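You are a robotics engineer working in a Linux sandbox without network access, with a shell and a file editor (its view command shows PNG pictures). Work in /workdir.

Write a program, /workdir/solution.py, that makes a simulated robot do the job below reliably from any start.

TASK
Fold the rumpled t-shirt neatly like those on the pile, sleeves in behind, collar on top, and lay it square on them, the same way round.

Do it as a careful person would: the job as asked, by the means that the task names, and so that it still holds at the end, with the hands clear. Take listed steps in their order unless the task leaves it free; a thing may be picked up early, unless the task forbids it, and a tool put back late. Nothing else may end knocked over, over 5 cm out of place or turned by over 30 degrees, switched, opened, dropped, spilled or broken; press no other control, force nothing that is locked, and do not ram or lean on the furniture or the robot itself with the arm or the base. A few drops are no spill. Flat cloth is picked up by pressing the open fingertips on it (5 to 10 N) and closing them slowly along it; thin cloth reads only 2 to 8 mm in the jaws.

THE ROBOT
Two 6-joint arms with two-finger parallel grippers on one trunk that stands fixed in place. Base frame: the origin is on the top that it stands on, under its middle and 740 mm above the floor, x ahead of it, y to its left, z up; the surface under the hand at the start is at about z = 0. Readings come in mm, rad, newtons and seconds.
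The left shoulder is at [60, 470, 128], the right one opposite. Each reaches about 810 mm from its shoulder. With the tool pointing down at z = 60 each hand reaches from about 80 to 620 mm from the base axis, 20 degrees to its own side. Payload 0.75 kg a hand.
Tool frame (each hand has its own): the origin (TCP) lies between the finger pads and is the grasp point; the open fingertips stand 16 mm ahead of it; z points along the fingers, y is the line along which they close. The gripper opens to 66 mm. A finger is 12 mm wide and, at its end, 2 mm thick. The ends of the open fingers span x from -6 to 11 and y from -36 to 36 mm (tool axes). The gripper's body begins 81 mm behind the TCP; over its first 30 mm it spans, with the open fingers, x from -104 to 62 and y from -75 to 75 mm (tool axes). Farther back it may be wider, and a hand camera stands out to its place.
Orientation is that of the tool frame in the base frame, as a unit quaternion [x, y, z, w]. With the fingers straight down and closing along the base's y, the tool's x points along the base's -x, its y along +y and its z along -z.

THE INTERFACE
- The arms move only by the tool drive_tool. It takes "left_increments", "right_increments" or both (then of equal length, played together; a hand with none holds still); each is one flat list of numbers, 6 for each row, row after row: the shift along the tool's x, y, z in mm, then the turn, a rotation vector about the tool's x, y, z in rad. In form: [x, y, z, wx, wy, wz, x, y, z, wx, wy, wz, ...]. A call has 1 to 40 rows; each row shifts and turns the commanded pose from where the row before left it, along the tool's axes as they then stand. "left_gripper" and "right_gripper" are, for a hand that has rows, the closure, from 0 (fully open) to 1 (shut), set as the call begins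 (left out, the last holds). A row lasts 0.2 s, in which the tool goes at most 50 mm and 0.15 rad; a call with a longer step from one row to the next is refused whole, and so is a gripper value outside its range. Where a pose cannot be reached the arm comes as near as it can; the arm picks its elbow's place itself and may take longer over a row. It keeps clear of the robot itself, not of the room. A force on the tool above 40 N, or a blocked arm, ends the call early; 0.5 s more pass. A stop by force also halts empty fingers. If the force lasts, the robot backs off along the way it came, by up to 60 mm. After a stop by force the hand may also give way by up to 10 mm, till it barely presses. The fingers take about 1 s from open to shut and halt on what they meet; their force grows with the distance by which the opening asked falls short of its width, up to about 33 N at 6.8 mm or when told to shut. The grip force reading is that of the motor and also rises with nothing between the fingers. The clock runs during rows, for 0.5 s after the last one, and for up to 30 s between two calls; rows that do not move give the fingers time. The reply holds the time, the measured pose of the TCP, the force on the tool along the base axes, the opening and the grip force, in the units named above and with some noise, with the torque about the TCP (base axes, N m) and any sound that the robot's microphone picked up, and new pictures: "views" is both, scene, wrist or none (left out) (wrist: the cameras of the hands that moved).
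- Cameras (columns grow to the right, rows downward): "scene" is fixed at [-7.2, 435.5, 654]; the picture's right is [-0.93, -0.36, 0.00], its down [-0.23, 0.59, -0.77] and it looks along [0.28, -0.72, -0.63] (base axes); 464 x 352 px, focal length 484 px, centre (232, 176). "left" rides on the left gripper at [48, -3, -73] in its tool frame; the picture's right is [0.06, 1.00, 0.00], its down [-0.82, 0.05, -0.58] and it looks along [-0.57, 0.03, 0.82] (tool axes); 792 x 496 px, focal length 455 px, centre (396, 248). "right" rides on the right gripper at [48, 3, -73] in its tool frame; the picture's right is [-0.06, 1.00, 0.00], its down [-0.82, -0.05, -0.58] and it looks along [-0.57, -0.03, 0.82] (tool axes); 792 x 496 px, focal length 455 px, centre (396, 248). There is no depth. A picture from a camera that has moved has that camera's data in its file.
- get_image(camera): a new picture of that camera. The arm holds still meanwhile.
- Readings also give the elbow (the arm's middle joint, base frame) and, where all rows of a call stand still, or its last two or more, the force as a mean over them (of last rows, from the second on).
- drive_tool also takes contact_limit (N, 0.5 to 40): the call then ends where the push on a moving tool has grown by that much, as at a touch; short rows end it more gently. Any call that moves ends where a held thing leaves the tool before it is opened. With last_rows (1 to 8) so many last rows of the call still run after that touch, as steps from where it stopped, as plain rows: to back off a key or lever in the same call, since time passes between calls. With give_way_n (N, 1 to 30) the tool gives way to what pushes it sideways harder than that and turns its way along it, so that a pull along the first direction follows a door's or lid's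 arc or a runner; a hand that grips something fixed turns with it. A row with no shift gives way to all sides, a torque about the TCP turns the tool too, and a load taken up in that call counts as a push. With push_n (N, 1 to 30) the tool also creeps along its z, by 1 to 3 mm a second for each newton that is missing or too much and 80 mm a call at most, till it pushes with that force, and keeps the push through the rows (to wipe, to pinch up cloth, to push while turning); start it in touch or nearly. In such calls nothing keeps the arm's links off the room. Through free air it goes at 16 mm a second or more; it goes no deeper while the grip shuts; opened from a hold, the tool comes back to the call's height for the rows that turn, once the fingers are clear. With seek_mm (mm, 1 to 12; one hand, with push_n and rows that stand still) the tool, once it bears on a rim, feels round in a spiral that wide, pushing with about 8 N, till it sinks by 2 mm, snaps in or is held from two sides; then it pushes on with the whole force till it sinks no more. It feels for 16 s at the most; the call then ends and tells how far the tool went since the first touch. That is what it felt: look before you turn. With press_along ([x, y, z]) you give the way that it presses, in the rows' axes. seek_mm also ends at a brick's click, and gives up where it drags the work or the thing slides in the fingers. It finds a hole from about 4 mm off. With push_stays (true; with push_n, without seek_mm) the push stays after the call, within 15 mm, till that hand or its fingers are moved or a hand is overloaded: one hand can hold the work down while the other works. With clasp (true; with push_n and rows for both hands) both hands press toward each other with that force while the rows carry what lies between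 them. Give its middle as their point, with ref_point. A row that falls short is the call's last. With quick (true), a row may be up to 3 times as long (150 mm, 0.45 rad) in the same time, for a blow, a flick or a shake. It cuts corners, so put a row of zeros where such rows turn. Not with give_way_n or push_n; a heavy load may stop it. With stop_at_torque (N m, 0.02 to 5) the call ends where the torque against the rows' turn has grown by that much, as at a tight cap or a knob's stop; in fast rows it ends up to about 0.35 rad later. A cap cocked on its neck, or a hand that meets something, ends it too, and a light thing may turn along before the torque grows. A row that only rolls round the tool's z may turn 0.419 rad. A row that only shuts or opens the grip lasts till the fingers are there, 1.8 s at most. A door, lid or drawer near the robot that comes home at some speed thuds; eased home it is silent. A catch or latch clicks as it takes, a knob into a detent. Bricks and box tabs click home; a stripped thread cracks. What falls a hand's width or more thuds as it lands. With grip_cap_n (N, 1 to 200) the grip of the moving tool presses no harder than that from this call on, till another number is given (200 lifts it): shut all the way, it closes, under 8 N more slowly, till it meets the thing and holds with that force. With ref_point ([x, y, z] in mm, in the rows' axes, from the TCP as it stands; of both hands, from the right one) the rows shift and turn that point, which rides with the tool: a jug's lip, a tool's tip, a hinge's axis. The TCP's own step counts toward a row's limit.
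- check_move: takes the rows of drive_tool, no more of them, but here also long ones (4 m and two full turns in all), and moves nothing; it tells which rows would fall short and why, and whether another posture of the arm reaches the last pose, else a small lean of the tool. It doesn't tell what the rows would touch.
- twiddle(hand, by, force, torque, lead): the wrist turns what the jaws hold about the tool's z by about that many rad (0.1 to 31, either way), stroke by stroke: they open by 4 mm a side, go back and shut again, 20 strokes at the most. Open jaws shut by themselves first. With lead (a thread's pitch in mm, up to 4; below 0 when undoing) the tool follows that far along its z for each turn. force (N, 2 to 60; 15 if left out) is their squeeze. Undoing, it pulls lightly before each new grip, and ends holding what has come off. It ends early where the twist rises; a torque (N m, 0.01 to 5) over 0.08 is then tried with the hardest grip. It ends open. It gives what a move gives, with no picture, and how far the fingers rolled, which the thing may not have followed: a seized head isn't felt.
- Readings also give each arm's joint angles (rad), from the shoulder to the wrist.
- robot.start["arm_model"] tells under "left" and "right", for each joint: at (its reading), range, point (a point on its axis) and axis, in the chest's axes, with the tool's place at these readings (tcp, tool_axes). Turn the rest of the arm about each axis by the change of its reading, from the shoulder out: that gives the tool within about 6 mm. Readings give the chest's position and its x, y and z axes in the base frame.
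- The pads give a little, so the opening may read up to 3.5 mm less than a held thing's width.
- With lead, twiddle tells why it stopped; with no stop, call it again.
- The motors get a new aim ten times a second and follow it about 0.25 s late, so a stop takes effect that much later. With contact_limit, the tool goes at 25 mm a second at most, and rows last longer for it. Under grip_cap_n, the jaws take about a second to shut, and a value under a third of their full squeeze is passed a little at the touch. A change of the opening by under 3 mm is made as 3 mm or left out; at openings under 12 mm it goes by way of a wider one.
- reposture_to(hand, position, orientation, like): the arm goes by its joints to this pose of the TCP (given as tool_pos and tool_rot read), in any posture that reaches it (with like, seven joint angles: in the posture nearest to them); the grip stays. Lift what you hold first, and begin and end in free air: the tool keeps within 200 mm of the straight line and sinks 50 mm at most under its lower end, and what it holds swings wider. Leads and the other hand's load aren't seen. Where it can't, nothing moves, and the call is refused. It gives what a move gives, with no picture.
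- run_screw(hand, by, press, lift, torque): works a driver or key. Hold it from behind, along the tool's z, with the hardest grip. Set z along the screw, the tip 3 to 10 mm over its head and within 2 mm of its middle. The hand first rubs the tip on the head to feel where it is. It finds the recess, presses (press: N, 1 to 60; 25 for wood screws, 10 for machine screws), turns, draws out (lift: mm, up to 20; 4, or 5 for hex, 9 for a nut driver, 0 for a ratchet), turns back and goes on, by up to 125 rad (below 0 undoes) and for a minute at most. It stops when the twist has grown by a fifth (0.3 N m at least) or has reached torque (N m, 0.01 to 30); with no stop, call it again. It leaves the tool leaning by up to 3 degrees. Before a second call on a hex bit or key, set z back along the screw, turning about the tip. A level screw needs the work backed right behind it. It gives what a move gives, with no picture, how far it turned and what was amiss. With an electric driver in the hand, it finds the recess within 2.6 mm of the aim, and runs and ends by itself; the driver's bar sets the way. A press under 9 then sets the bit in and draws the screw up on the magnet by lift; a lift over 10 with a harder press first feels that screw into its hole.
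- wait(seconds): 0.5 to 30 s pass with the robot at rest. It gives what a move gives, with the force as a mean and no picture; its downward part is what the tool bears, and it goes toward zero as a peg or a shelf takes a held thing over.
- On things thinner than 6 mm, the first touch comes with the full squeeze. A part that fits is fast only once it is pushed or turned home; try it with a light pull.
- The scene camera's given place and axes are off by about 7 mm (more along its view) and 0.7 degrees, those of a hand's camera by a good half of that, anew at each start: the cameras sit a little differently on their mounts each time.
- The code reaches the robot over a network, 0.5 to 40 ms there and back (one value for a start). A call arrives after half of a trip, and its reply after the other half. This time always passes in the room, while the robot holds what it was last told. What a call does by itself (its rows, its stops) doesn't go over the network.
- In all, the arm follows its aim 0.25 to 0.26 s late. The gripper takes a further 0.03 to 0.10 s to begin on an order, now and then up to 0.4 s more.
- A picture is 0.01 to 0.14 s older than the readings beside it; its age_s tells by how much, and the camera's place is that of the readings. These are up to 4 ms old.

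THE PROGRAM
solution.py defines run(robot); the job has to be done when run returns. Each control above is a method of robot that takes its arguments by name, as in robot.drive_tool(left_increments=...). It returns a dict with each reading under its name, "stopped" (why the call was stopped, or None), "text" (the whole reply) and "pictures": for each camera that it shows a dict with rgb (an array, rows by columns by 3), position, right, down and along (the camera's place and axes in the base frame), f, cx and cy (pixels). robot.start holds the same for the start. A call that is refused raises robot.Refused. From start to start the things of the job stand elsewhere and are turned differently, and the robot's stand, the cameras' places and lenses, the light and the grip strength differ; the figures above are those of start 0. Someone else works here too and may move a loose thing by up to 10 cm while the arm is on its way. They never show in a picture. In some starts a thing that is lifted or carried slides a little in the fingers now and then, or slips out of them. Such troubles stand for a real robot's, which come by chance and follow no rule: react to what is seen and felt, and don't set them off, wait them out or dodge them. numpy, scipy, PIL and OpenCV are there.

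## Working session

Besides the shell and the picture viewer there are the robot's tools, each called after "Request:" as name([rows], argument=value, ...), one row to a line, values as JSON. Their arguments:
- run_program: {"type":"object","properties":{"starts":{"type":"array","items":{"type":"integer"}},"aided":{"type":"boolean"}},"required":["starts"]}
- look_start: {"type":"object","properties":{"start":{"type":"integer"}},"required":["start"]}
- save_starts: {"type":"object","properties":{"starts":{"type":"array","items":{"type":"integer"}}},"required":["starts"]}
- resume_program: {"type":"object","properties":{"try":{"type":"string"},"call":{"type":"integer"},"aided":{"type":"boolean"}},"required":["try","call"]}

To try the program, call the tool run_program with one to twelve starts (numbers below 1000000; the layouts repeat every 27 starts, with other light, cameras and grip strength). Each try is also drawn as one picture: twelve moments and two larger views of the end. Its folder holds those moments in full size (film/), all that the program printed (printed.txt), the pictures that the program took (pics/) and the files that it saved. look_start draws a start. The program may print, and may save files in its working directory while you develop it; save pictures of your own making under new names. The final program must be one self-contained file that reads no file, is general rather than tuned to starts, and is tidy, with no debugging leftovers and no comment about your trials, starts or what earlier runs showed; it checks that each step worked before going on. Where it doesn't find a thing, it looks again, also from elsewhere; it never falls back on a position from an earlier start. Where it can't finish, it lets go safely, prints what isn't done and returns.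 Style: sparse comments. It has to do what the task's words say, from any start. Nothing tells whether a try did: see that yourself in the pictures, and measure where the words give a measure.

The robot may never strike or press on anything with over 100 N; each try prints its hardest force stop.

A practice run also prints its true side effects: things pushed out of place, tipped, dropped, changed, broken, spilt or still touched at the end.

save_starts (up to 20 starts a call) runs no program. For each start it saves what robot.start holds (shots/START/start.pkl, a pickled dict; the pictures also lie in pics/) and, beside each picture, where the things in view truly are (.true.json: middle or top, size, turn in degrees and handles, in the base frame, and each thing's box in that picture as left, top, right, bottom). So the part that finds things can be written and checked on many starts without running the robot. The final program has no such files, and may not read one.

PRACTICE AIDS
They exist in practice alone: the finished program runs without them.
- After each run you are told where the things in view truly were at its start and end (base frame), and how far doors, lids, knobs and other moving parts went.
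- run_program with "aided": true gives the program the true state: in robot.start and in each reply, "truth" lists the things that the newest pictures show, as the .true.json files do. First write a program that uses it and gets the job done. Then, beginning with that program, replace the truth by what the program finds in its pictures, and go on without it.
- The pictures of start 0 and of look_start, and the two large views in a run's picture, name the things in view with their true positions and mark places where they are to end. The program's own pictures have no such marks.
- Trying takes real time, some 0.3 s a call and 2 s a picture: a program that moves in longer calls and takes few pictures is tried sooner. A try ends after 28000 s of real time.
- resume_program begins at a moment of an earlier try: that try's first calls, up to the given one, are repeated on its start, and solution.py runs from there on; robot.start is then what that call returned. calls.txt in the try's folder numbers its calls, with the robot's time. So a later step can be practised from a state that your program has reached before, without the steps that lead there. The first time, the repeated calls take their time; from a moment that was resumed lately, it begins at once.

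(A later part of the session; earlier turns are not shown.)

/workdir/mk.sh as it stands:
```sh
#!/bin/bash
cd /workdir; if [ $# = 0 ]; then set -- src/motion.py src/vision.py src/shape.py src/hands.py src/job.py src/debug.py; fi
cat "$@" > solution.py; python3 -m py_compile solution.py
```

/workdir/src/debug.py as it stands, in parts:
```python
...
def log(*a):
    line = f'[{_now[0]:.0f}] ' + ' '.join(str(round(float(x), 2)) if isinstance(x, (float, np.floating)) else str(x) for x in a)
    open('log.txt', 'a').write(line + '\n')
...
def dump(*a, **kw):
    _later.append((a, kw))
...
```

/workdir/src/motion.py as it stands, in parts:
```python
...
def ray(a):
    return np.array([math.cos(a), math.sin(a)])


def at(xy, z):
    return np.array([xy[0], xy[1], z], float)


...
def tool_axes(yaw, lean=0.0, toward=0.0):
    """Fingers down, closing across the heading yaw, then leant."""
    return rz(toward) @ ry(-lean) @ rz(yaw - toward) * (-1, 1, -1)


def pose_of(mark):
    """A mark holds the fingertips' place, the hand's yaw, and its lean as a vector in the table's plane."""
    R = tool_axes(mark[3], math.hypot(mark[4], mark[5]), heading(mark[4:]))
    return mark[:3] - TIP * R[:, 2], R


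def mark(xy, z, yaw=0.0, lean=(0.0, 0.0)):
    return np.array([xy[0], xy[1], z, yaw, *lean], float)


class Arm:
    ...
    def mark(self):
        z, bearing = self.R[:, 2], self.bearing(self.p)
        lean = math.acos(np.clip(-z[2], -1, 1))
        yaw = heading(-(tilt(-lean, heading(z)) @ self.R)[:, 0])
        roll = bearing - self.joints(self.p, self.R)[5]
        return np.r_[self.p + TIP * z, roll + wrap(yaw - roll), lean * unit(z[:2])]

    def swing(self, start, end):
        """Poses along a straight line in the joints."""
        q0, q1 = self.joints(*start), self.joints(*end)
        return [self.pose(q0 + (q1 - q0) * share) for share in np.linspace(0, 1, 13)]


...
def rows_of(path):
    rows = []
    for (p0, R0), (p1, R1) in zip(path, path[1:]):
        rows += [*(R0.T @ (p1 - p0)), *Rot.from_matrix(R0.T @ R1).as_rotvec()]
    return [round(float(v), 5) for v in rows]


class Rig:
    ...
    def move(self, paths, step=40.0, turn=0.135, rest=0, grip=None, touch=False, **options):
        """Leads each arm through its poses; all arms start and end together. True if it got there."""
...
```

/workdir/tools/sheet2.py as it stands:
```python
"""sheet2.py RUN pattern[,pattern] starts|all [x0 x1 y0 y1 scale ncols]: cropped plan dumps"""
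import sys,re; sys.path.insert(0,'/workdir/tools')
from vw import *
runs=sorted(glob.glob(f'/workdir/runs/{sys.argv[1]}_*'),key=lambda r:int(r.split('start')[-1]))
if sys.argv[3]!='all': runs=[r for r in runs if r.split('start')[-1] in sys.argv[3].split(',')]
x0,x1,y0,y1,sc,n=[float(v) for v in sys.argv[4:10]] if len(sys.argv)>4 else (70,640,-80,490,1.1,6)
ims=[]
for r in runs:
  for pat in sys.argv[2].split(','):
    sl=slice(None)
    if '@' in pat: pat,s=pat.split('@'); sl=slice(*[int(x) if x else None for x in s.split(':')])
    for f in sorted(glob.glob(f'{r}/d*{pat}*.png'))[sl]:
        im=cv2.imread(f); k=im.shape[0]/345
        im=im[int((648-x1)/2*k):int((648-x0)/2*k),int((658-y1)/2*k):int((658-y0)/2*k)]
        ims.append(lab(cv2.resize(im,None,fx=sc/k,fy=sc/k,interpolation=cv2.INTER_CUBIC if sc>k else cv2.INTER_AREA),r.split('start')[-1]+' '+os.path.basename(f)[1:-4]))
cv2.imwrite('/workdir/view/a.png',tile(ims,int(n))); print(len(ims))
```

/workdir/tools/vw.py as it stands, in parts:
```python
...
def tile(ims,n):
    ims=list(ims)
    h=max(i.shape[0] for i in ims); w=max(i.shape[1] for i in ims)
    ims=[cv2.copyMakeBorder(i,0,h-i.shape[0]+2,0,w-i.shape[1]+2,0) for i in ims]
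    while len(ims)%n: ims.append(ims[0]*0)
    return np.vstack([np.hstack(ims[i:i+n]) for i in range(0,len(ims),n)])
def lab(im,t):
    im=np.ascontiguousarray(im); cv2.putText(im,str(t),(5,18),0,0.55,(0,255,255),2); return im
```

Request:
run_program(starts=[0,1,2,3,4,5,6,7,8,9,10,11], aided=true)

```text
start 0: the program ran to its end; ended at 15 s after 7 calls; force stops 0; side effects: none; picture: runs/014_start0/film.png
truly, at the start (base frame, mm): orange t-shirt middle [238.0, -40.0, 26.0], its own corners (two of the hem, then the upper outer ends) [[253.0, -52.0, 1.0], [236.0, 13.0, 1.0], [225.0, 54.0, 5.0], [280.0, -130.0, 1.0]], the middle of its top edge [269.0, 70.0, 1.0], 24% lying open; folded orange t-shirt middle [175.0, -274.0, 31.0], turned -97.0 degrees; folded orange t-shirt middle [184.0, -289.0, 10.0], turned -100.0 degrees
truly, at the end (base frame, mm): orange t-shirt middle [238.0, -40.0, 26.0], its own corners (two of the hem, then the upper outer ends) [[253.0, -52.0, 1.0], [236.0, 13.0, 1.0], [225.0, 54.0, 5.0], [280.0, -130.0, 1.0]], the middle of its top edge [269.0, 70.0, 1.0], 24% lying open; folded orange t-shirt middle [175.0, -274.0, 31.0], turned -97.0 degrees; folded orange t-shirt middle [184.0, -289.0, 10.0], turned -100.0 degrees
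ended Trouble the right hand cannot look at [ 350 -330]

start 1: the program ran to its end; ended at 251 s after 92 calls; force stops 0; side effects: class tee is still touched; picture: runs/014_start1/film.png
truly, at the start (base frame, mm): orange t-shirt middle [255.0, 135.0, 26.0], its own corners (two of the hem, then the upper outer ends) [[274.0, 131.0, 1.0], [232.0, 183.0, 1.0], [205.0, 216.0, 5.0], [331.0, 72.0, 1.0]], the middle of its top edge [239.0, 249.0, 1.0], 24% lying open; folded orange t-shirt middle [188.0, -196.0, 31.0], turned -75.0 degrees; folded orange t-shirt middle [202.0, -195.0, 10.0], turned -78.0 degrees
truly, at the end (base frame, mm): orange t-shirt middle [197.0, -227.0, 47.0], its own corners (two of the hem, then the upper outer ends) [[186.0, -104.0, 43.0], [239.0, -295.0, 2.0], [237.0, -214.0, 52.0], [264.0, -79.0, 51.0]], the middle of its top edge [323.0, -250.0, 6.0], 36% lying open; folded orange t-shirt middle [188.0, -196.0, 31.0], turned -75.0 degrees; folded orange t-shirt middle [202.0, -195.0, 10.0], turned -78.0 degrees
ended TimeUp

start 2: the program ran to its end; ended at 145 s after 53 calls; force stops 0; side effects: none; picture: runs/014_start2/film.png
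truly, at the start (base frame, mm): orange t-shirt middle [234.0, 22.0, 26.0], its own corners (two of the hem, then the upper outer ends) [[249.0, 9.0, 1.0], [236.0, 75.0, 1.0], [228.0, 116.0, 5.0], [271.0, -69.0, 1.0]], the middle of its top edge [273.0, 130.0, 1.0], 24% lying open; folded orange t-shirt middle [249.0, -203.0, 31.0], turned -67.0 degrees; folded orange t-shirt middle [262.0, -207.0, 10.0], turned -69.0 degrees
truly, at the end (base frame, mm): orange t-shirt middle [332.0, 193.0, 9.0], its own corners (two of the hem, then the upper outer ends) [[340.0, -34.0, 9.0], [223.0, 6.0, 20.0], [370.0, 268.0, 21.0], [407.0, 218.0, 29.0]], the middle of its top edge [364.0, 386.0, 2.0], 50% lying open; folded orange t-shirt middle [245.0, -203.0, 31.0], turned -69.0 degrees; folded orange t-shirt middle [261.0, -207.0, 10.0], turned -69.0 degrees
ended Trouble the hands are in each other's way

start 3: the program ran to its end; ended at 239 s after 91 calls; force stops 0; side effects: none; picture: runs/014_start3/film.png
truly, at the start (base frame, mm): orange t-shirt middle [169.0, 112.0, 26.0], its own corners (two of the hem, then the upper outer ends) [[187.0, 109.0, 1.0], [141.0, 158.0, 1.0], [112.0, 188.0, 5.0], [250.0, 55.0, 1.0]], the middle of its top edge [143.0, 224.0, 1.0], 24% lying open; folded orange t-shirt middle [217.0, -230.0, 31.0], turned -111.0 degrees; folded orange t-shirt middle [223.0, -238.0, 10.0], turned -114.0 degrees
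truly, at the end (base frame, mm): orange t-shirt middle [321.0, 184.0, 4.0], its own corners (two of the hem, then the upper outer ends) [[327.0, 0.0, 2.0], [237.0, 45.0, 1.0], [136.0, 383.0, 7.0], [580.0, 179.0, 11.0]], the middle of its top edge [398.0, 366.0, 2.0], 90% lying open
ended Trouble the shirt does not lie flat

start 4: the program ran to its end; ended at 158 s after 60 calls; force stops 0; side effects: none; picture: runs/014_start4/film.png
truly, at the start (base frame, mm): orange t-shirt middle [295.0, 59.0, 26.0], its own corners (two of the hem, then the upper outer ends) [[313.0, 56.0, 1.0], [270.0, 107.0, 1.0], [243.0, 139.0, 5.0], [372.0, -2.0, 1.0]], the middle of its top edge [275.0, 173.0, 1.0], 24% lying open; folded orange t-shirt middle [215.0, -231.0, 31.0], turned -69.0 degrees; folded orange t-shirt middle [228.0, -233.0, 10.0], turned -72.0 degrees
truly, at the end (base frame, mm): orange t-shirt middle [272.0, 112.0, 10.0], its own corners (two of the hem, then the upper outer ends) [[397.0, 142.0, 44.0], [155.0, 122.0, 22.0], [75.0, 163.0, 1.0], [349.0, 88.0, 17.0]], the middle of its top edge [317.0, 236.0, 2.0], 43% lying open
ended Trouble the hands are in each other's way

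start 5: the program ran to its end; ended at 251 s after 82 calls; force stops 0; side effects: class tee is still touched; picture: runs/014_start5/film.png
truly, at the start (base frame, mm): orange t-shirt middle [170.0, -52.0, 26.0], its own corners (two of the hem, then the upper outer ends) [[186.0, -62.0, 1.0], [164.0, 1.0, 1.0], [149.0, 41.0, 5.0], [221.0, -137.0, 1.0]], the middle of its top edge [192.0, 61.0, 1.0], 24% lying open; folded orange t-shirt middle [281.0, -337.0, 31.0], turned -88.0 degrees; folded orange t-shirt middle [292.0, -344.0, 10.0], turned -91.0 degrees
truly, at the end (base frame, mm): orange t-shirt middle [363.0, 172.0, 7.0], its own corners (two of the hem, then the upper outer ends) [[428.0, -39.0, 13.0], [264.0, 16.0, 23.0], [376.0, 245.0, 17.0], [567.0, 222.0, 9.0]], the middle of its top edge [355.0, 362.0, 2.0], 62% lying open; folded orange t-shirt middle [281.0, -337.0, 31.0], turned -88.0 degrees; folded orange t-shirt middle [292.0, -344.0, 10.0], turned -91.0 degrees
ended TimeUp

start 6: the program ran to its end; ended at 203 s after 72 calls; force stops 0; side effects: none; picture: runs/014_start6/film.png
truly, at the start (base frame, mm): orange t-shirt middle [178.0, 59.0, 26.0], its own corners (two of the hem, then the upper outer ends) [[195.0, 51.0, 1.0], [166.0, 112.0, 1.0], [148.0, 149.0, 5.0], [237.0, -20.0, 1.0]], the middle of its top edge [188.0, 174.0, 1.0], 24% lying open; folded orange t-shirt middle [234.0, -166.0, 31.0], turned -61.0 degrees; folded orange t-shirt middle [246.0, -171.0, 10.0], turned -63.0 degrees
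truly, at the end (base frame, mm): orange t-shirt middle [224.0, -181.0, 54.0], its own corners (two of the hem, then the upper outer ends) [[141.0, -131.0, 43.0], [283.0, -244.0, 45.0], [294.0, -125.0, 57.0], [207.0, -124.0, 43.0]], the middle of its top edge [354.0, -132.0, 29.0], 34% lying open

start 7: the program ran to its end; ended at 251 s after 99 calls; force stops 0; side effects: none; picture: runs/014_start7/film.png
truly, at the start (base frame, mm): orange t-shirt middle [254.0, 144.0, 26.0], its own corners (two of the hem, then the upper outer ends) [[272.0, 139.0, 1.0], [235.0, 194.0, 1.0], [212.0, 229.0, 5.0], [324.0, 74.0, 1.0]], the middle of its top edge [248.0, 259.0, 1.0], 24% lying open; folded orange t-shirt middle [122.0, -178.0, 31.0], turned -83.0 degrees; folded orange t-shirt middle [135.0, -180.0, 10.0], turned -85.0 degrees
truly, at the end (base frame, mm): orange t-shirt middle [426.0, 170.0, 9.0], its own corners (two of the hem, then the upper outer ends) [[467.0, 449.0, 6.0], [305.0, 224.0, 10.0], [475.0, 14.0, 16.0], [274.0, 242.0, 4.0]], the middle of its top edge [384.0, 21.0, 2.0], 47% lying open; folded orange t-shirt middle [135.0, -180.0, 10.0], turned -85.0 degrees; folded orange t-shirt middle [122.0, -178.0, 31.0], turned -83.0 degrees
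ended TimeUp

start 8: the program ran to its end; ended at 255 s after 83 calls; force stops 0; side effects: class tee is still touched; picture: runs/014_start8/film.png
truly, at the start (base frame, mm): orange t-shirt middle [265.0, 38.0, 26.0], its own corners (two of the hem, then the upper outer ends) [[284.0, 34.0, 1.0], [242.0, 86.0, 1.0], [216.0, 119.0, 5.0], [340.0, -26.0, 1.0]], the middle of its top edge [250.0, 152.0, 1.0], 24% lying open; folded orange t-shirt middle [308.0, -294.0, 31.0], turned -119.0 degrees; folded orange t-shirt middle [312.0, -301.0, 10.0], turned -121.0 degrees
truly, at the end (base frame, mm): orange t-shirt middle [344.0, 245.0, 20.0], its own corners (two of the hem, then the upper outer ends) [[423.0, 234.0, 2.0], [396.0, 483.0, 16.0], [380.0, 179.0, 4.0], [384.0, 130.0, 9.0]], the middle of its top edge [291.0, 81.0, 34.0], 38% lying open
ended TimeUp

start 9: the program ran to its end; ended at 241 s after 94 calls; force stops 0; side effects: none; picture: runs/014_start9/film.png
truly, at the start (base frame, mm): orange t-shirt middle [248.0, -20.0, 26.0], its own corners (two of the hem, then the upper outer ends) [[265.0, -29.0, 1.0], [239.0, 33.0, 1.0], [222.0, 72.0, 5.0], [303.0, -102.0, 1.0]], the middle of its top edge [264.0, 94.0, 1.0], 24% lying open; folded orange t-shirt middle [144.0, -256.0, 31.0], turned -93.0 degrees
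truly, at the end (base frame, mm): orange t-shirt middle [322.0, 124.0, 19.0], its own corners (two of the hem, then the upper outer ends) [[345.0, 261.0, 2.0], [315.0, 43.0, 1.0], [283.0, 10.0, 6.0], [377.0, 194.0, 15.0]], the middle of its top edge [334.0, 34.0, 2.0], 24% lying open

start 10: the program ran to its end; ended at 163 s after 64 calls; force stops 0; side effects: none; picture: runs/014_start10/film.png
truly, at the start (base frame, mm): orange t-shirt middle [263.0, 116.0, 26.0], its own corners (two of the hem, then the upper outer ends) [[280.0, 109.0, 1.0], [248.0, 167.0, 1.0], [227.0, 204.0, 5.0], [327.0, 40.0, 1.0]], the middle of its top edge [266.0, 231.0, 1.0], 24% lying open; folded orange t-shirt middle [270.0, -272.0, 31.0], turned -71.0 degrees; folded orange t-shirt middle [283.0, -273.0, 10.0], turned -74.0 degrees
truly, at the end (base frame, mm): orange t-shirt middle [280.0, -290.0, 45.0], its own corners (two of the hem, then the upper outer ends) [[180.0, -206.0, 2.0], [285.0, -393.0, 9.0], [406.0, -301.0, 11.0], [331.0, -222.0, 43.0]], the middle of its top edge [400.0, -262.0, 2.0], 42% lying open

start 11: the program ran to its end; ended at 190 s after 70 calls; force stops 0; side effects: none; picture: runs/014_start11/film.png
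truly, at the start (base frame, mm): orange t-shirt middle [241.0, -20.0, 26.0], its own corners (two of the hem, then the upper outer ends) [[255.0, -32.0, 1.0], [244.0, 34.0, 1.0], [237.0, 75.0, 5.0], [276.0, -112.0, 1.0]], the middle of its top edge [283.0, 88.0, 1.0], 24% lying open; folded orange t-shirt middle [295.0, -307.0, 31.0], turned -81.0 degrees
truly, at the end (base frame, mm): orange t-shirt middle [301.0, 97.0, 16.0], its own corners (two of the hem, then the upper outer ends) [[382.0, 67.0, 50.0], [272.0, 180.0, 32.0], [335.0, 151.0, 13.0], [306.0, 67.0, 23.0]], the middle of its top edge [333.0, 232.0, 2.0], 27% lying open
ended Trouble the hands are in each other's way
```

```bash
cd /workdir; cat > tools/lg.sh <<'E'
#!/bin/bash
# lg.sh RUN starts... : the log without plain moves
r=$1; shift
for s in "$@"; do echo "== $s"; grep -v -e '\]   #' -e 'truth' -e '^  ' -e '^$' -e '\] steps' -e '\] first' -e '\] layout' -e 'Traceback' /workdir/runs/${r}_start$s/log.txt | sed -e 's/; the commanded pose is now the measured one//' -e 's/(the readings are from after the stop)//' | cut -c1-${W:-190}; done
E
chmod +x tools/lg.sh; tools/lg.sh 014 6 10 11; python3 tools/sheet2.py 014 '' 6,10,11 70 640 -80 490 0.8 8
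```

```text
== 6
[15] shirt 0.25 80.8 419.46 306.77 252.54 0.38 False
[39] span 429.2
[63] shirt 0.57 56.18 424.4 308.8 316.44 2.55 False
[63] VARY rise 25
[63] side hold 277.63 -0.94 -1.0
[89] shirt 0.85 2.41 375.78 279.44 330.56 1.52 False
[89] side hold 293.48 -0.09 -1.0
[111] shirt 0.9 2.19 402.81 274.2 323.88 1.48 False
[154] VARY hem 1
[154] half 404.44 180.16 1.44 0.25 175.45
[179] VARY spine 1
[179] packet 248.33 193.79 1.67 2.0
== 10
[15] shirt 0.25 75.14 411.69 198.03 99.36 0.58 False
[36] span 409.46
[56] shirt 0.61 4.0 330.22 129.21 282.48 2.26 False
[56] VARY rise 25
[56] side hold 277.92 -1.08 -1.0
[78] shirt 0.98 2.51 404.39 270.45 329.07 1.4 False
[119] VARY hem 1
[119] half 413.32 172.68 1.4 -20 185.33
[140] VARY spine 0
[140] packet 249.93 194.12 1.55 1.95
== 11
[14] shirt 0.25 69.51 428.54 237.75 32.33 0.23 False
[36] span 430.89
[53] shirt 0.59 3.51 323.18 172.23 265.18 2.25 False
[53] VARY rise 10
[53] side hold 283.1 -0.97 -1.0
[76] shirt 0.87 2.27 382.99 280.55 324.15 1.42 False
[76] side hold 287.51 -0.02 -1.0
[102] shirt 0.9 3.92 382.26 287.66 325.54 1.41 False
[102] side hold 319.37 -0.03 -1.0
[126] shirt 0.95 5.27 410.0 287.91 321.85 1.41 False
[168] VARY hem 1
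[168] half 413.15 160.09 1.29 -20 201.75
[190] VARY spine 0
[190] packet 252.43 173.64 1.45 1.86
<run_path>.Trouble: the hands are in each other's way
38
```

View /workdir/view/a.png

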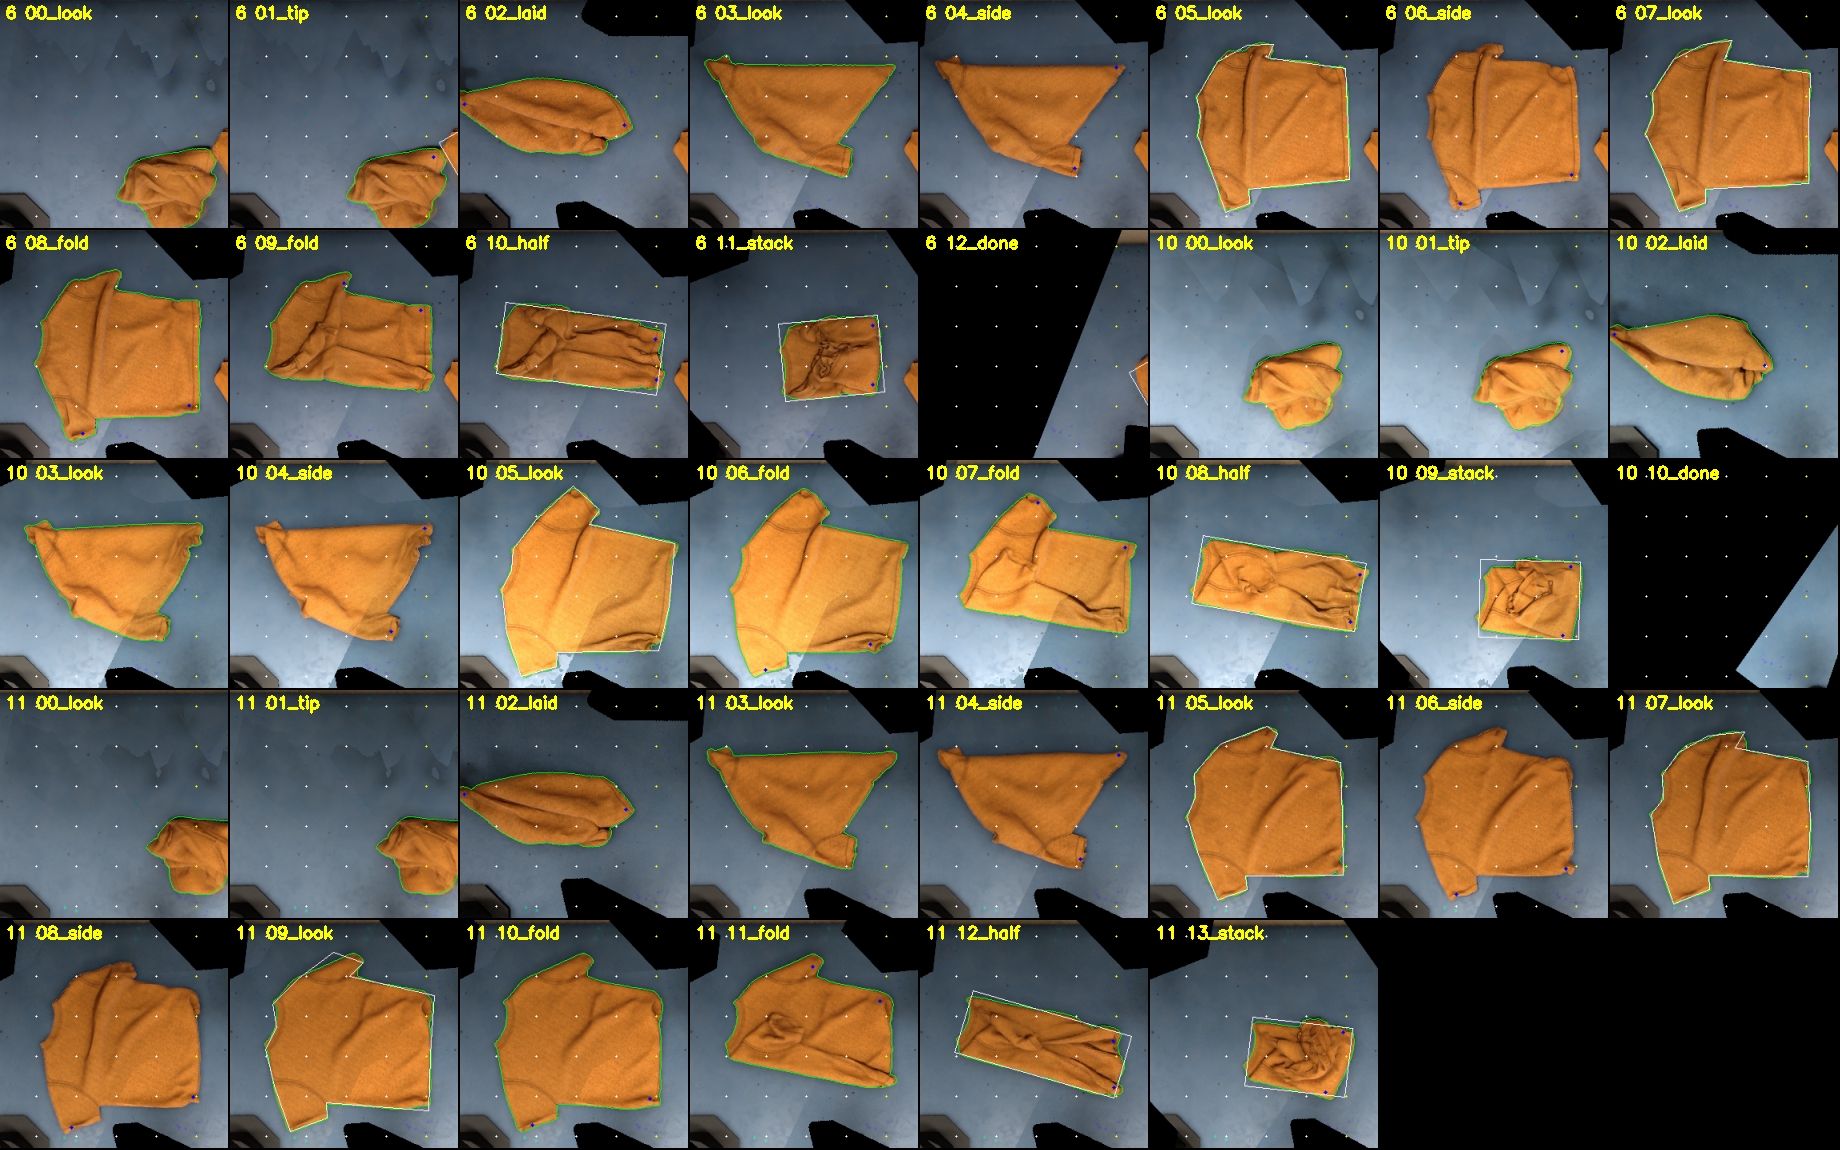

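```bash
cd /workdir; python3 - <<'E'
import sys; sys.path.insert(0,'tools')
from vw import *
ims=[]
for s in (6,10,1,9):
    fs=sorted(glob.glob(f'runs/014_start{s}/pics/*scene.png'))[1:][-3:]+sorted(glob.glob(f'runs/014_start{s}/pics/*right.png'))[-1:]
    row=[lab(cv2.resize(cv2.imread(f),(464,352) if 'scene' in f else (464,290),interpolation=cv2.INTER_AREA),f'{s} '+f.split('/')[-1]) for f in fs]
    ims+=row+[row[0]*0]*(4-len(row))
cv2.imwrite('view/a.png',tile(ims,4))
E
W=150 tools/lg.sh 014 1 2 3 4 5 7 8 9
```

```text
== 1
[15] shirt 0.25 90.08 410.2 292.13 179.14 0.96 False
[35] span 403.36
[54] shirt 0.63 3.44 335.01 131.68 293.74 2.27 False
[54] VARY rise 10
[54] side hold 264.16 -1.06 -1.0
[85] shirt 0.8 4.7 372.59 225.91 322.19 1.44 False
[85] side hold 272.12 -0.09 -1.0
[109] shirt 0.83 2.43 365.74 242.78 333.04 1.42 False
[129] span 490.45
[154] shirt 0.67 5.51 391.03 163.14 302.42 -2.21 False
[154] side hold 273.23 -0.93 -1.0
[177] shirt 0.88 3.65 402.6 276.84 326.48 1.44 False
[216] VARY hem 0
[216] half 389.95 191.26 1.44 -20 193.35
[235] VARY spine 1
[235] packet 233.28 224.76 1.7 1.7
<run_path>.TimeUp
== 2
[14] shirt 0.24 77.85 436.62 278.36 212.0 0.26 False
[36] span 411.6
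[59] shirt 0.58 55.7 422.82 305.49 308.11 2.63 False
[59] VARY rise 25
[59] side hold 272.85 -0.94 -1.0
[82] shirt 0.87 2.76 382.01 287.83 318.96 1.49 False
[82] side hold 295.53 -0.06 -1.0
[106] shirt 0.97 2.31 415.51 284.14 321.85 1.46 False
<run_path>.Trouble: the hands are in each other's way
== 3
[14] shirt 0.25 60.25 330.89 204.24 166.94 0.38 False
[35] span 421.92
[54] shirt 0.67 34.16 422.28 288.87 303.02 -2.27 False
[54] VARY rise 10
[54] side hold 291.45 -1.04 -1.0
[76] shirt 0.86 2.48 374.09 265.87 324.16 1.39 False
[76] side hold 310.82 -0.04 -1.0
[103] shirt 0.93 2.11 385.99 270.44 325.88 1.36 False
[103] side hold 320.32 0.04 -1.0
[126] shirt 0.95 2.38 393.55 262.76 333.41 1.39 False
[126] side hold 332.03 -0.05 -1.0
[148] shirt 0.97 2.61 396.55 255.53 334.04 1.33 False
[148] side hold 335.93 -0.02 -1.0
[171] shirt 0.98 10.23 417.0 286.16 314.66 1.25 False
[171] side hold 354.26 -0.07 -1.0
[187] !!#67 n32 L[152, 362, 51] w2.0 Fz1.0 R[195, 24, 18] w3.2 Fz11.6  {'left hand ou': "row 32 (row 32: the arm would meet the robot's body; short by
[193] shirt 0.97 3.26 402.74 225.32 335.09 1.25 False
[193] side hold 374.59 -0.07 -1.0
[198] !!#72 n3 L[141, 356, 57] w36.0 Fz6.8 R[211, 12, 57] w36.0 Fz3.2  {'left hand ou': "row 2 (row 2: the arm would meet the robot's body; short by 4
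[209] shirt 0.97 4.03 412.1 222.12 340.88 1.24 False
[209] side hold 371.94 -0.06 -1.0
[214] !!#79 n3 L[142, 354, 51] w36.0 Fz5.3 R[205, 13, 29] w36.0 Fz3.0  {'left hand ou': "row 3 (row 3: the arm would meet the robot's body; short by 1
[225] shirt 0.97 3.26 405.42 219.46 332.47 1.23 False
[225] side hold 361.11 -0.04 -1.0
[230] !!#86 n3 L[140, 358, 64] w36.0 Fz6.5 R[200, 25, 56] w35.8 Fz4.7  {'left hand ou': "row 2 (row 2: the arm would meet the robot's body; short by 1
<run_path>.Trouble: the shirt does not lie flat
== 4
[14] shirt 0.25 73.76 375.0 207.8 101.41 1.07 False
[38] span 405.99
[60] shirt 0.63 43.96 424.66 306.0 312.96 -2.3 False
[60] VARY rise 25
[60] side hold 289.56 -1.04 -1.0
[86] shirt 0.95 2.72 417.77 246.93 326.07 1.42 False
[136] VARY hem 0
[136] half 423.21 256.19 1.59 -20 188.32
[158] VARY spine 1
[158] packet 229.3 270.04 1.72 1.8
<run_path>.Trouble: the hands are in each other's way
== 5
[14] shirt 0.25 47.58 414.68 246.29 83.38 0.24 False
[41] span 427.66
[64] shirt 0.59 42.89 403.96 283.04 276.09 2.5 False
[64] VARY rise 10
[64] side hold 266.94 -0.92 -1.0
[92] shirt 0.83 2.8 388.78 270.0 316.15 1.46 False
[92] side hold 272.37 -0.06 -1.0
[114] shirt 0.84 2.63 384.56 267.31 318.8 1.45 False
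[114] side hold 274.23 -0.08 -1.0
[141] shirt 0.84 2.8 384.72 269.29 316.22 1.46 False
[141] side hold 273.2 -0.07 -1.0
[168] shirt 0.86 2.82 384.83 267.17 311.09 1.48 False
[168] side hold 271.96 -0.11 -1.0
[190] shirt 0.87 2.84 381.11 270.05 301.43 1.46 False
[190] side hold 277.96 -0.09 -1.0
[222] shirt 0.93 2.58 402.98 280.34 312.14 1.47 False
<run_path>.TimeUp
== 7
[14] shirt 0.25 89.36 423.65 293.78 173.71 0.34 False
[36] span 401.41
[58] shirt 0.61 45.73 420.51 304.15 304.63 2.42 False
[73] shirt 0.61 6.0 352.36 132.37 309.74 2.11 False
[92] span 411.82
[105] span 412.08
[127] shirt 0.68 21.44 397.01 225.22 249.69 -1.51 False
[127] VARY rise 10
[127] side hold 279.39 -2.99 1.0
[127] no side hold the left hand cannot get to [220.  82.   0.] and the right hand cannot get to [297. 344.   0.]
[149] span 468.12
[167] shirt 0.59 15.48 369.94 215.15 267.81 -2.25 False
[186] span 445.44
[209] shirt 0.44 52.41 395.85 240.45 128.29 0.09 False
[228] span 451.33
[246] shirt 0.48 44.06 460.06 297.62 30.57 2.91 False
<run_path>.TimeUp
== 8
[15] shirt 0.25 89.22 373.01 342.77 232.14 0.8 False
[39] span 421.68
[58] shirt 0.66 13.49 378.65 171.9 274.16 2.36 False
[58] VARY rise 25
[58] side hold 266.7 -1.06 -1.0
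[85] shirt 0.84 3.41 374.1 243.61 334.06 1.43 False
[85] side hold 290.04 -0.1 -1.0
[115] shirt 0.88 2.54 387.02 248.0 325.53 1.42 False
[115] side hold 306.37 -0.15 -1.0
[139] shirt 0.87 3.15 386.18 212.1 325.87 1.4 False
[139] side hold 322.28 -0.18 -1.0
[170] shirt 0.87 2.97 389.01 207.47 324.71 1.32 False
[170] side hold 333.53 -0.15 -1.0
[194] shirt 0.84 23.81 409.51 291.59 320.12 -0.9 False
[215] span 471.83
[234] shirt 0.67 6.49 387.96 170.83 302.48 -2.14 False
<run_path>.TimeUp
== 9
[15] shirt 0.25 50.22 286.52 169.8 146.44 0.19 False
[38] span 416.32
[62] shirt 0.63 15.81 358.71 191.69 273.78 2.37 False
[62] VARY rise 10
[62] side hold 255.62 -0.95 -1.0
[85] shirt 0.89 2.95 378.55 284.94 320.96 1.47 False
[85] side hold 305.3 -0.04 -1.0
[108] shirt 1.0 1.91 429.89 298.8 330.57 1.42 False
[171] VARY hem 0
[171] half 424.59 242.6 1.5 -20 189.9
[194] VARY spine 0
[194] packet 242.77 281.67 1.4 1.68
[210] packet 251.75 279.49 1.3 1.78
[228] !!#89 n11 L[97, -136, 90] w5.0 Fz1.2 R[79, -373, 109] w2.0 Fz6.2  {'right hand o': "row 10 (row 10: the arm would meet the robot's body; short b
```

View /workdir/view/a.png

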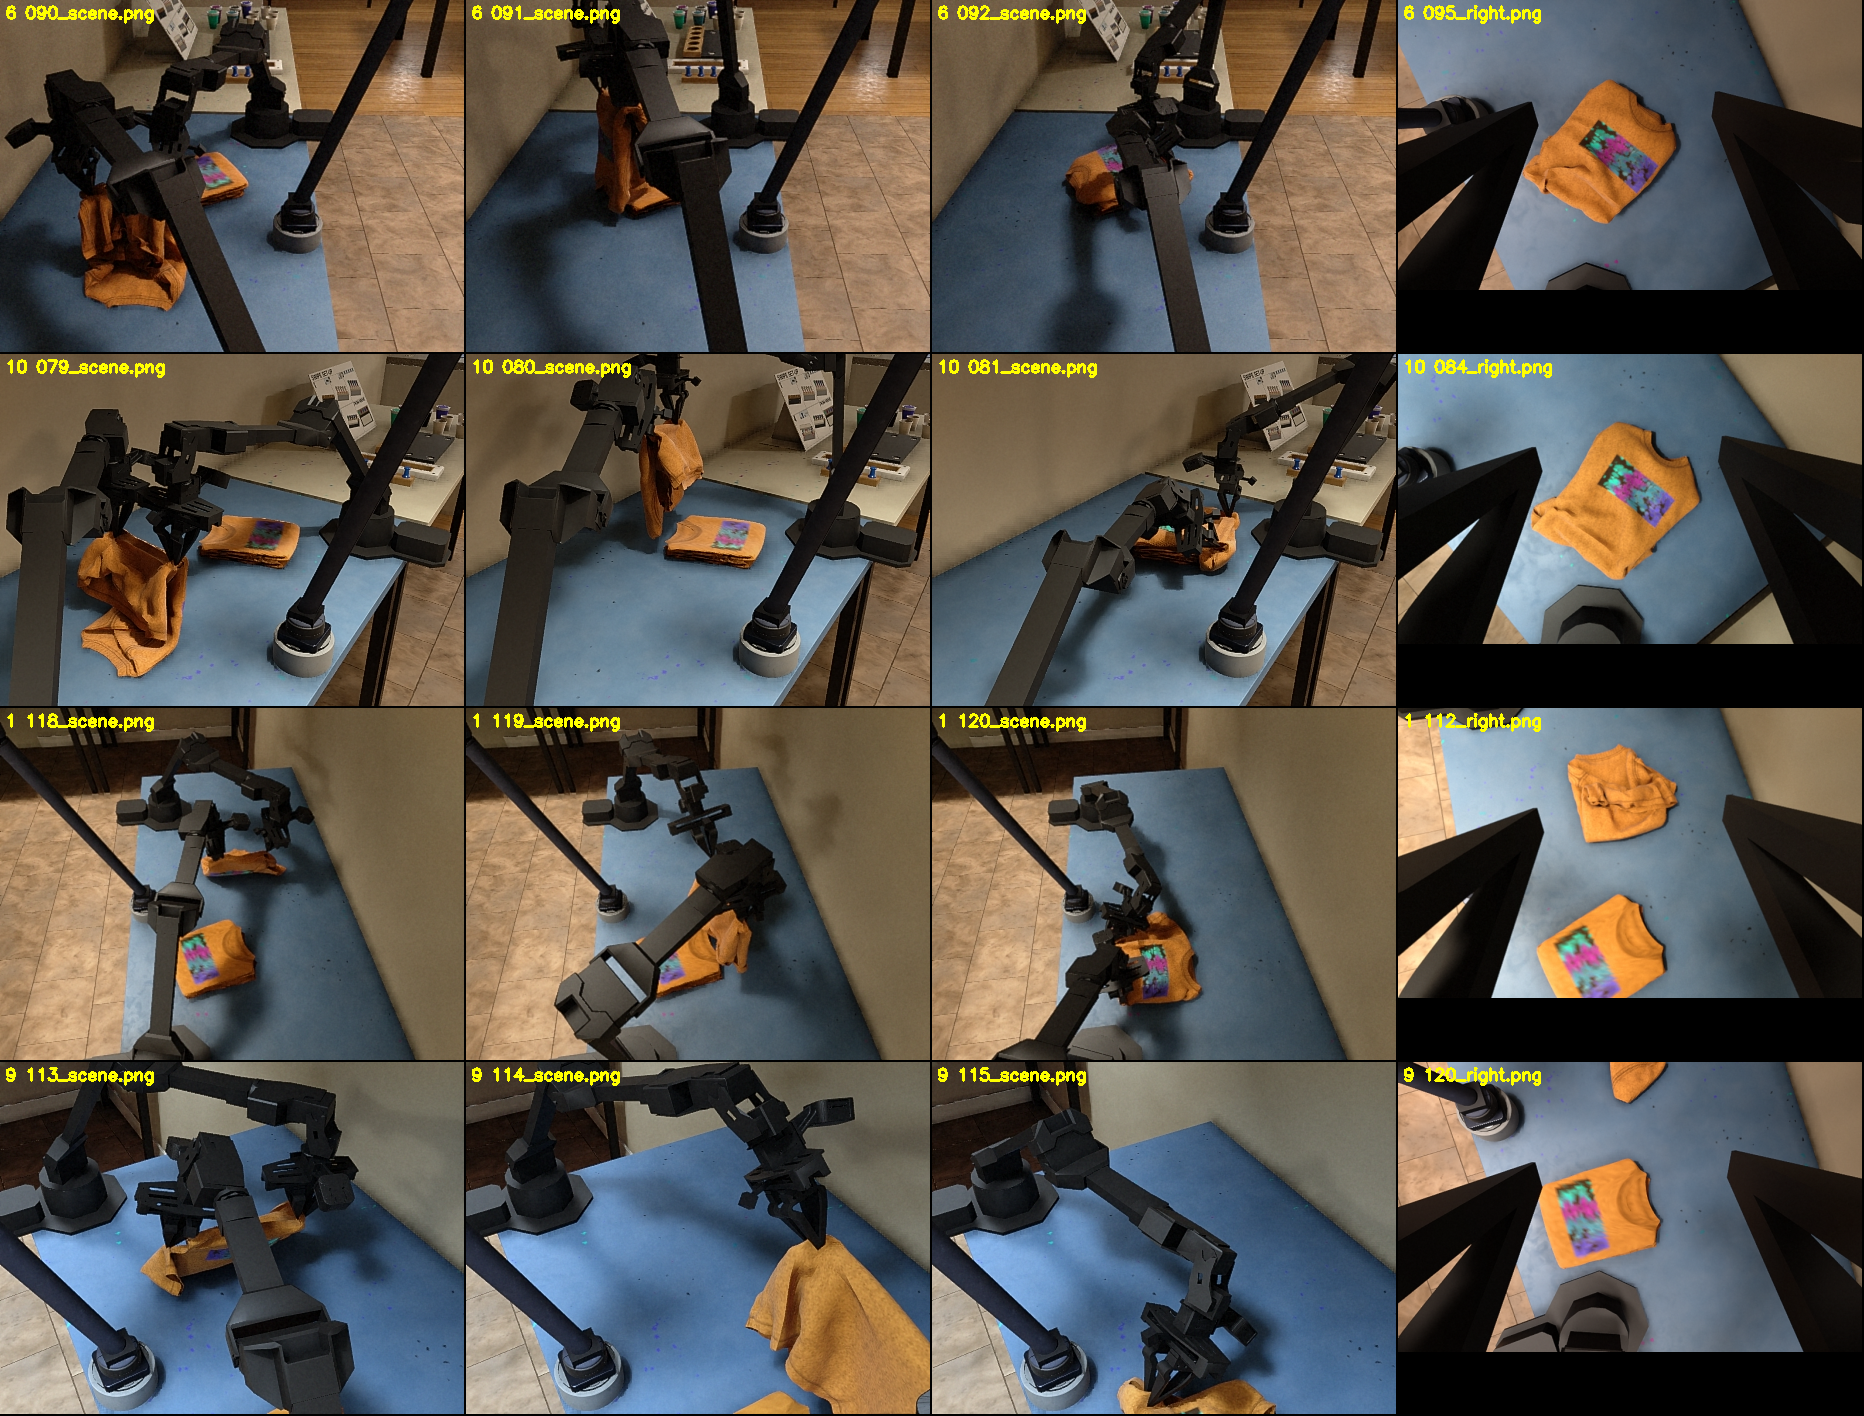

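```bash
cd /workdir; python3 tools/sheet2.py 014 'look@2:3,fold,half,stack' 1,2,4,9 70 640 -80 490 0.9 7; cp view/a.png view/b.png; python3 tools/sheet2.py 014 'done' 6,10 60 480 -480 0 2.4 2
```

```text
22
2
```

View /workdir/view/b.png

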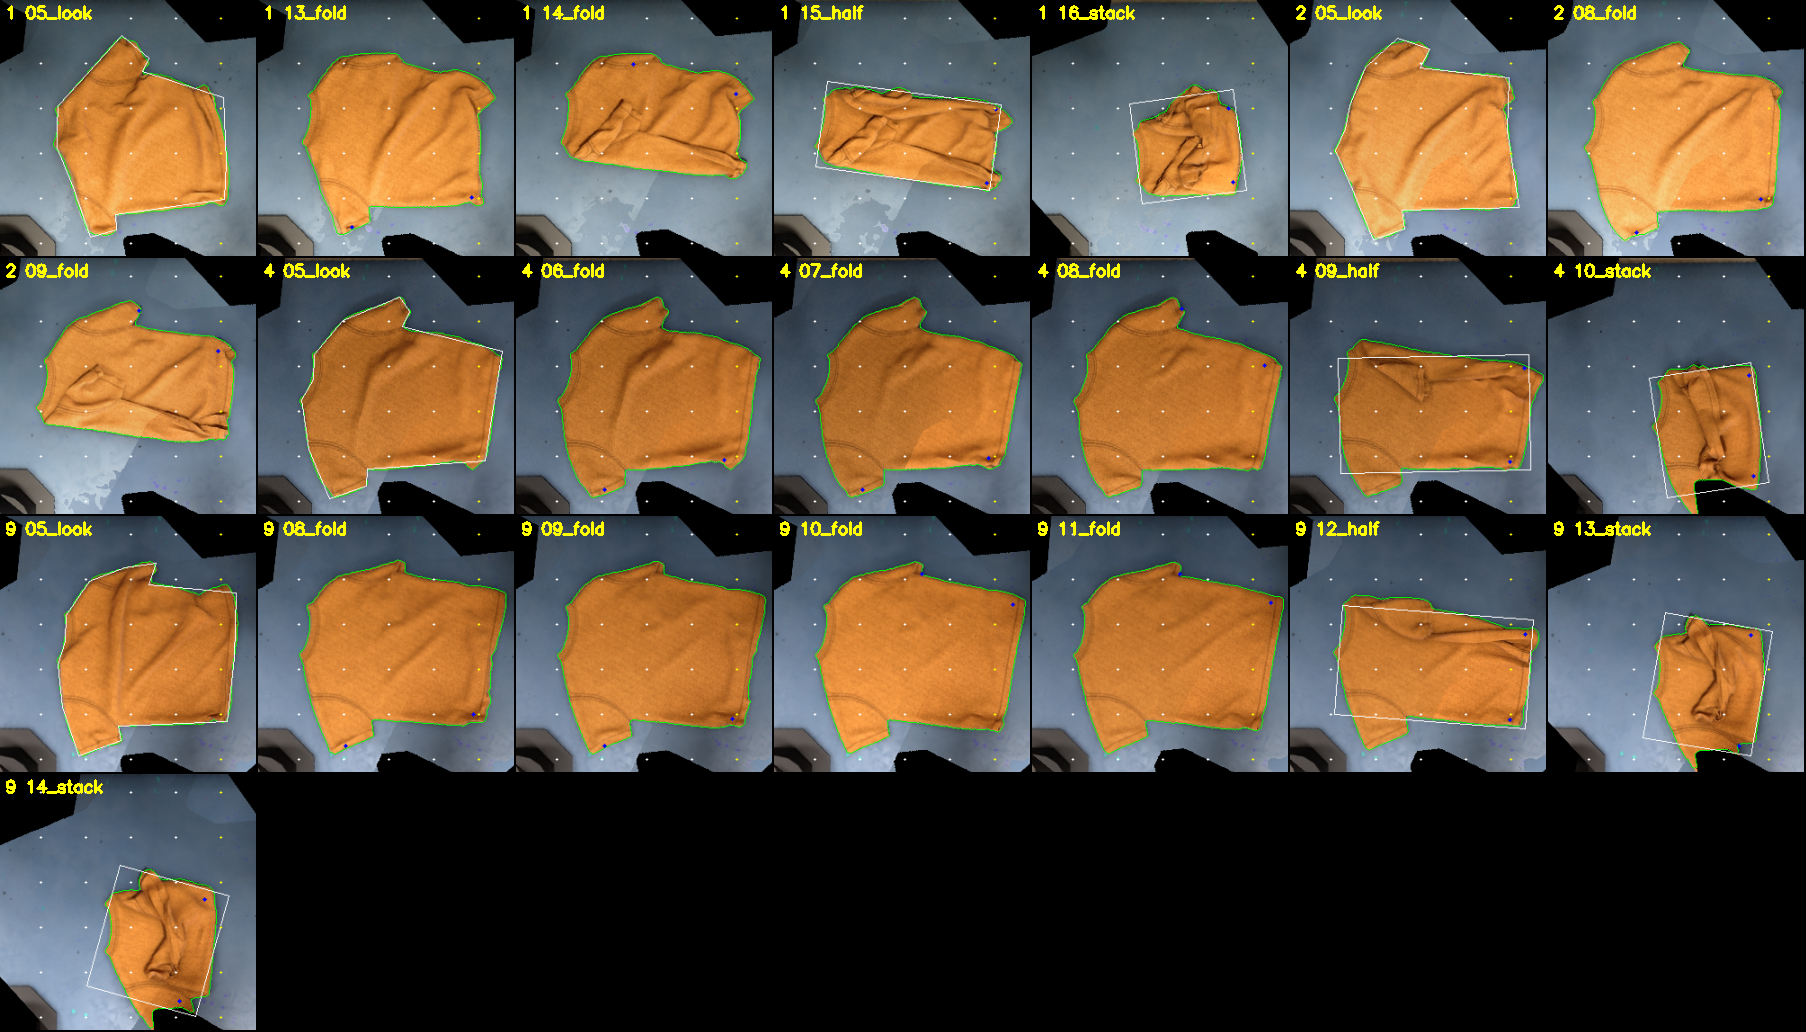

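View /workdir/view/a.png

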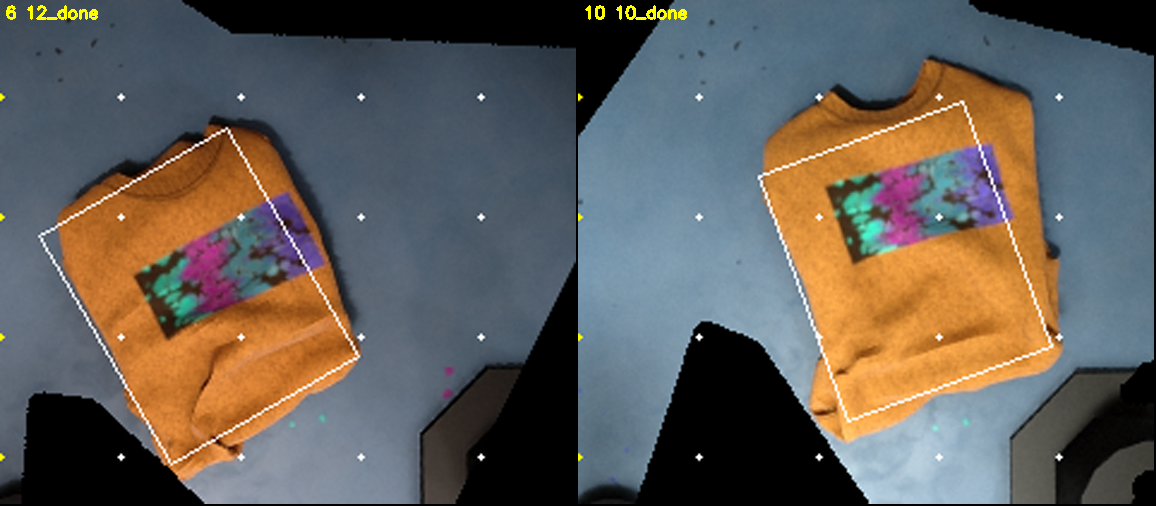

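```bash
cd /workdir; cat > exp/k3.py <<'E'

import pickle
def run(robot):
    g = Rig(robot); L, R = g.left, g.right
    rng = np.random.default_rng(int(abs(L.p[0] * 10)))
    g.move({a: a.swing((a.p, a.R), (at(a.shoulder[:2] + 330 * ray(-0.9 * a.side), 200), tool_axes(-0.9 * a.side))) for a in (L, R)}, grip=0.5)
    out = []
    while len(out) < 330:
        arm = (L, R)[len(out) % 2]
        b = -arm.side * rng.uniform(0.7, 1.9); z = rng.uniform(0, 120) if rng.random() < 0.8 else rng.uniform(120, 450)
        m = mark(arm.shoulder[:2] + 70 * ray(b), z, b + rng.uniform(-2.7, 2.7), rng.uniform(0, 0.8) * ray(rng.uniform(0, 6.3)))
        m0 = m.copy(); m0[:2] = arm.shoulder[:2] + 290 * ray(-arm.side * 0.95)
        a0 = arm.mark()
        way = [(arm.p, arm.R)] + [pose_of(a0 + (m0 - a0) * k / 4) for k in range(1, 5)] + [pose_of(m0 + (m - m0) * k / 24) for k in range(1, 25)]
        try: r = robot.check_move(**{arm.name + '_increments': rows_of(way)})
        except robot.Refused as e: r = {'text': 'refused ' + str(e)}
        out.append((arm.name, way, r['text']))
    pickle.dump(out, open('probe.pkl', 'wb'))
E
./mk.sh src/motion.py exp/k3.py
```

```text
(no output)
```

Request:
run_program(starts=[7,11], aided=true)

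```text
start 7: the program ran to its end; ended at 3 s after 331 calls; force stops 0; side effects: none; picture: runs/015_start7/film.png
truly, at the start (base frame, mm): orange t-shirt middle [254.0, 144.0, 26.0], its own corners (two of the hem, then the upper outer ends) [[272.0, 139.0, 1.0], [235.0, 194.0, 1.0], [212.0, 229.0, 5.0], [324.0, 74.0, 1.0]], the middle of its top edge [248.0, 259.0, 1.0], 24% lying open; folded orange t-shirt middle [122.0, -178.0, 31.0], turned -83.0 degrees; folded orange t-shirt middle [135.0, -180.0, 10.0], turned -85.0 degrees
truly, at the end (base frame, mm): orange t-shirt middle [254.0, 144.0, 26.0], its own corners (two of the hem, then the upper outer ends) [[272.0, 139.0, 1.0], [235.0, 194.0, 1.0], [212.0, 229.0, 5.0], [324.0, 74.0, 1.0]], the middle of its top edge [248.0, 259.0, 1.0], 24% lying open; folded orange t-shirt middle [122.0, -178.0, 31.0], turned -83.0 degrees; folded orange t-shirt middle [135.0, -180.0, 10.0], turned -85.0 degrees

start 11: the program ran to its end; ended at 4 s after 331 calls; force stops 0; side effects: none; picture: runs/015_start11/film.png
truly, at the start (base frame, mm): orange t-shirt middle [241.0, -20.0, 26.0], its own corners (two of the hem, then the upper outer ends) [[255.0, -32.0, 1.0], [244.0, 34.0, 1.0], [237.0, 75.0, 5.0], [276.0, -112.0, 1.0]], the middle of its top edge [283.0, 88.0, 1.0], 24% lying open; folded orange t-shirt middle [295.0, -307.0, 31.0], turned -81.0 degrees
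truly, at the end (base frame, mm): orange t-shirt middle [241.0, -20.0, 26.0], its own corners (two of the hem, then the upper outer ends) [[255.0, -32.0, 1.0], [244.0, 34.0, 1.0], [237.0, 75.0, 5.0], [276.0, -112.0, 1.0]], the middle of its top edge [283.0, 88.0, 1.0], 24% lying open; folded orange t-shirt middle [295.0, -307.0, 31.0], turned -81.0 degrees
```

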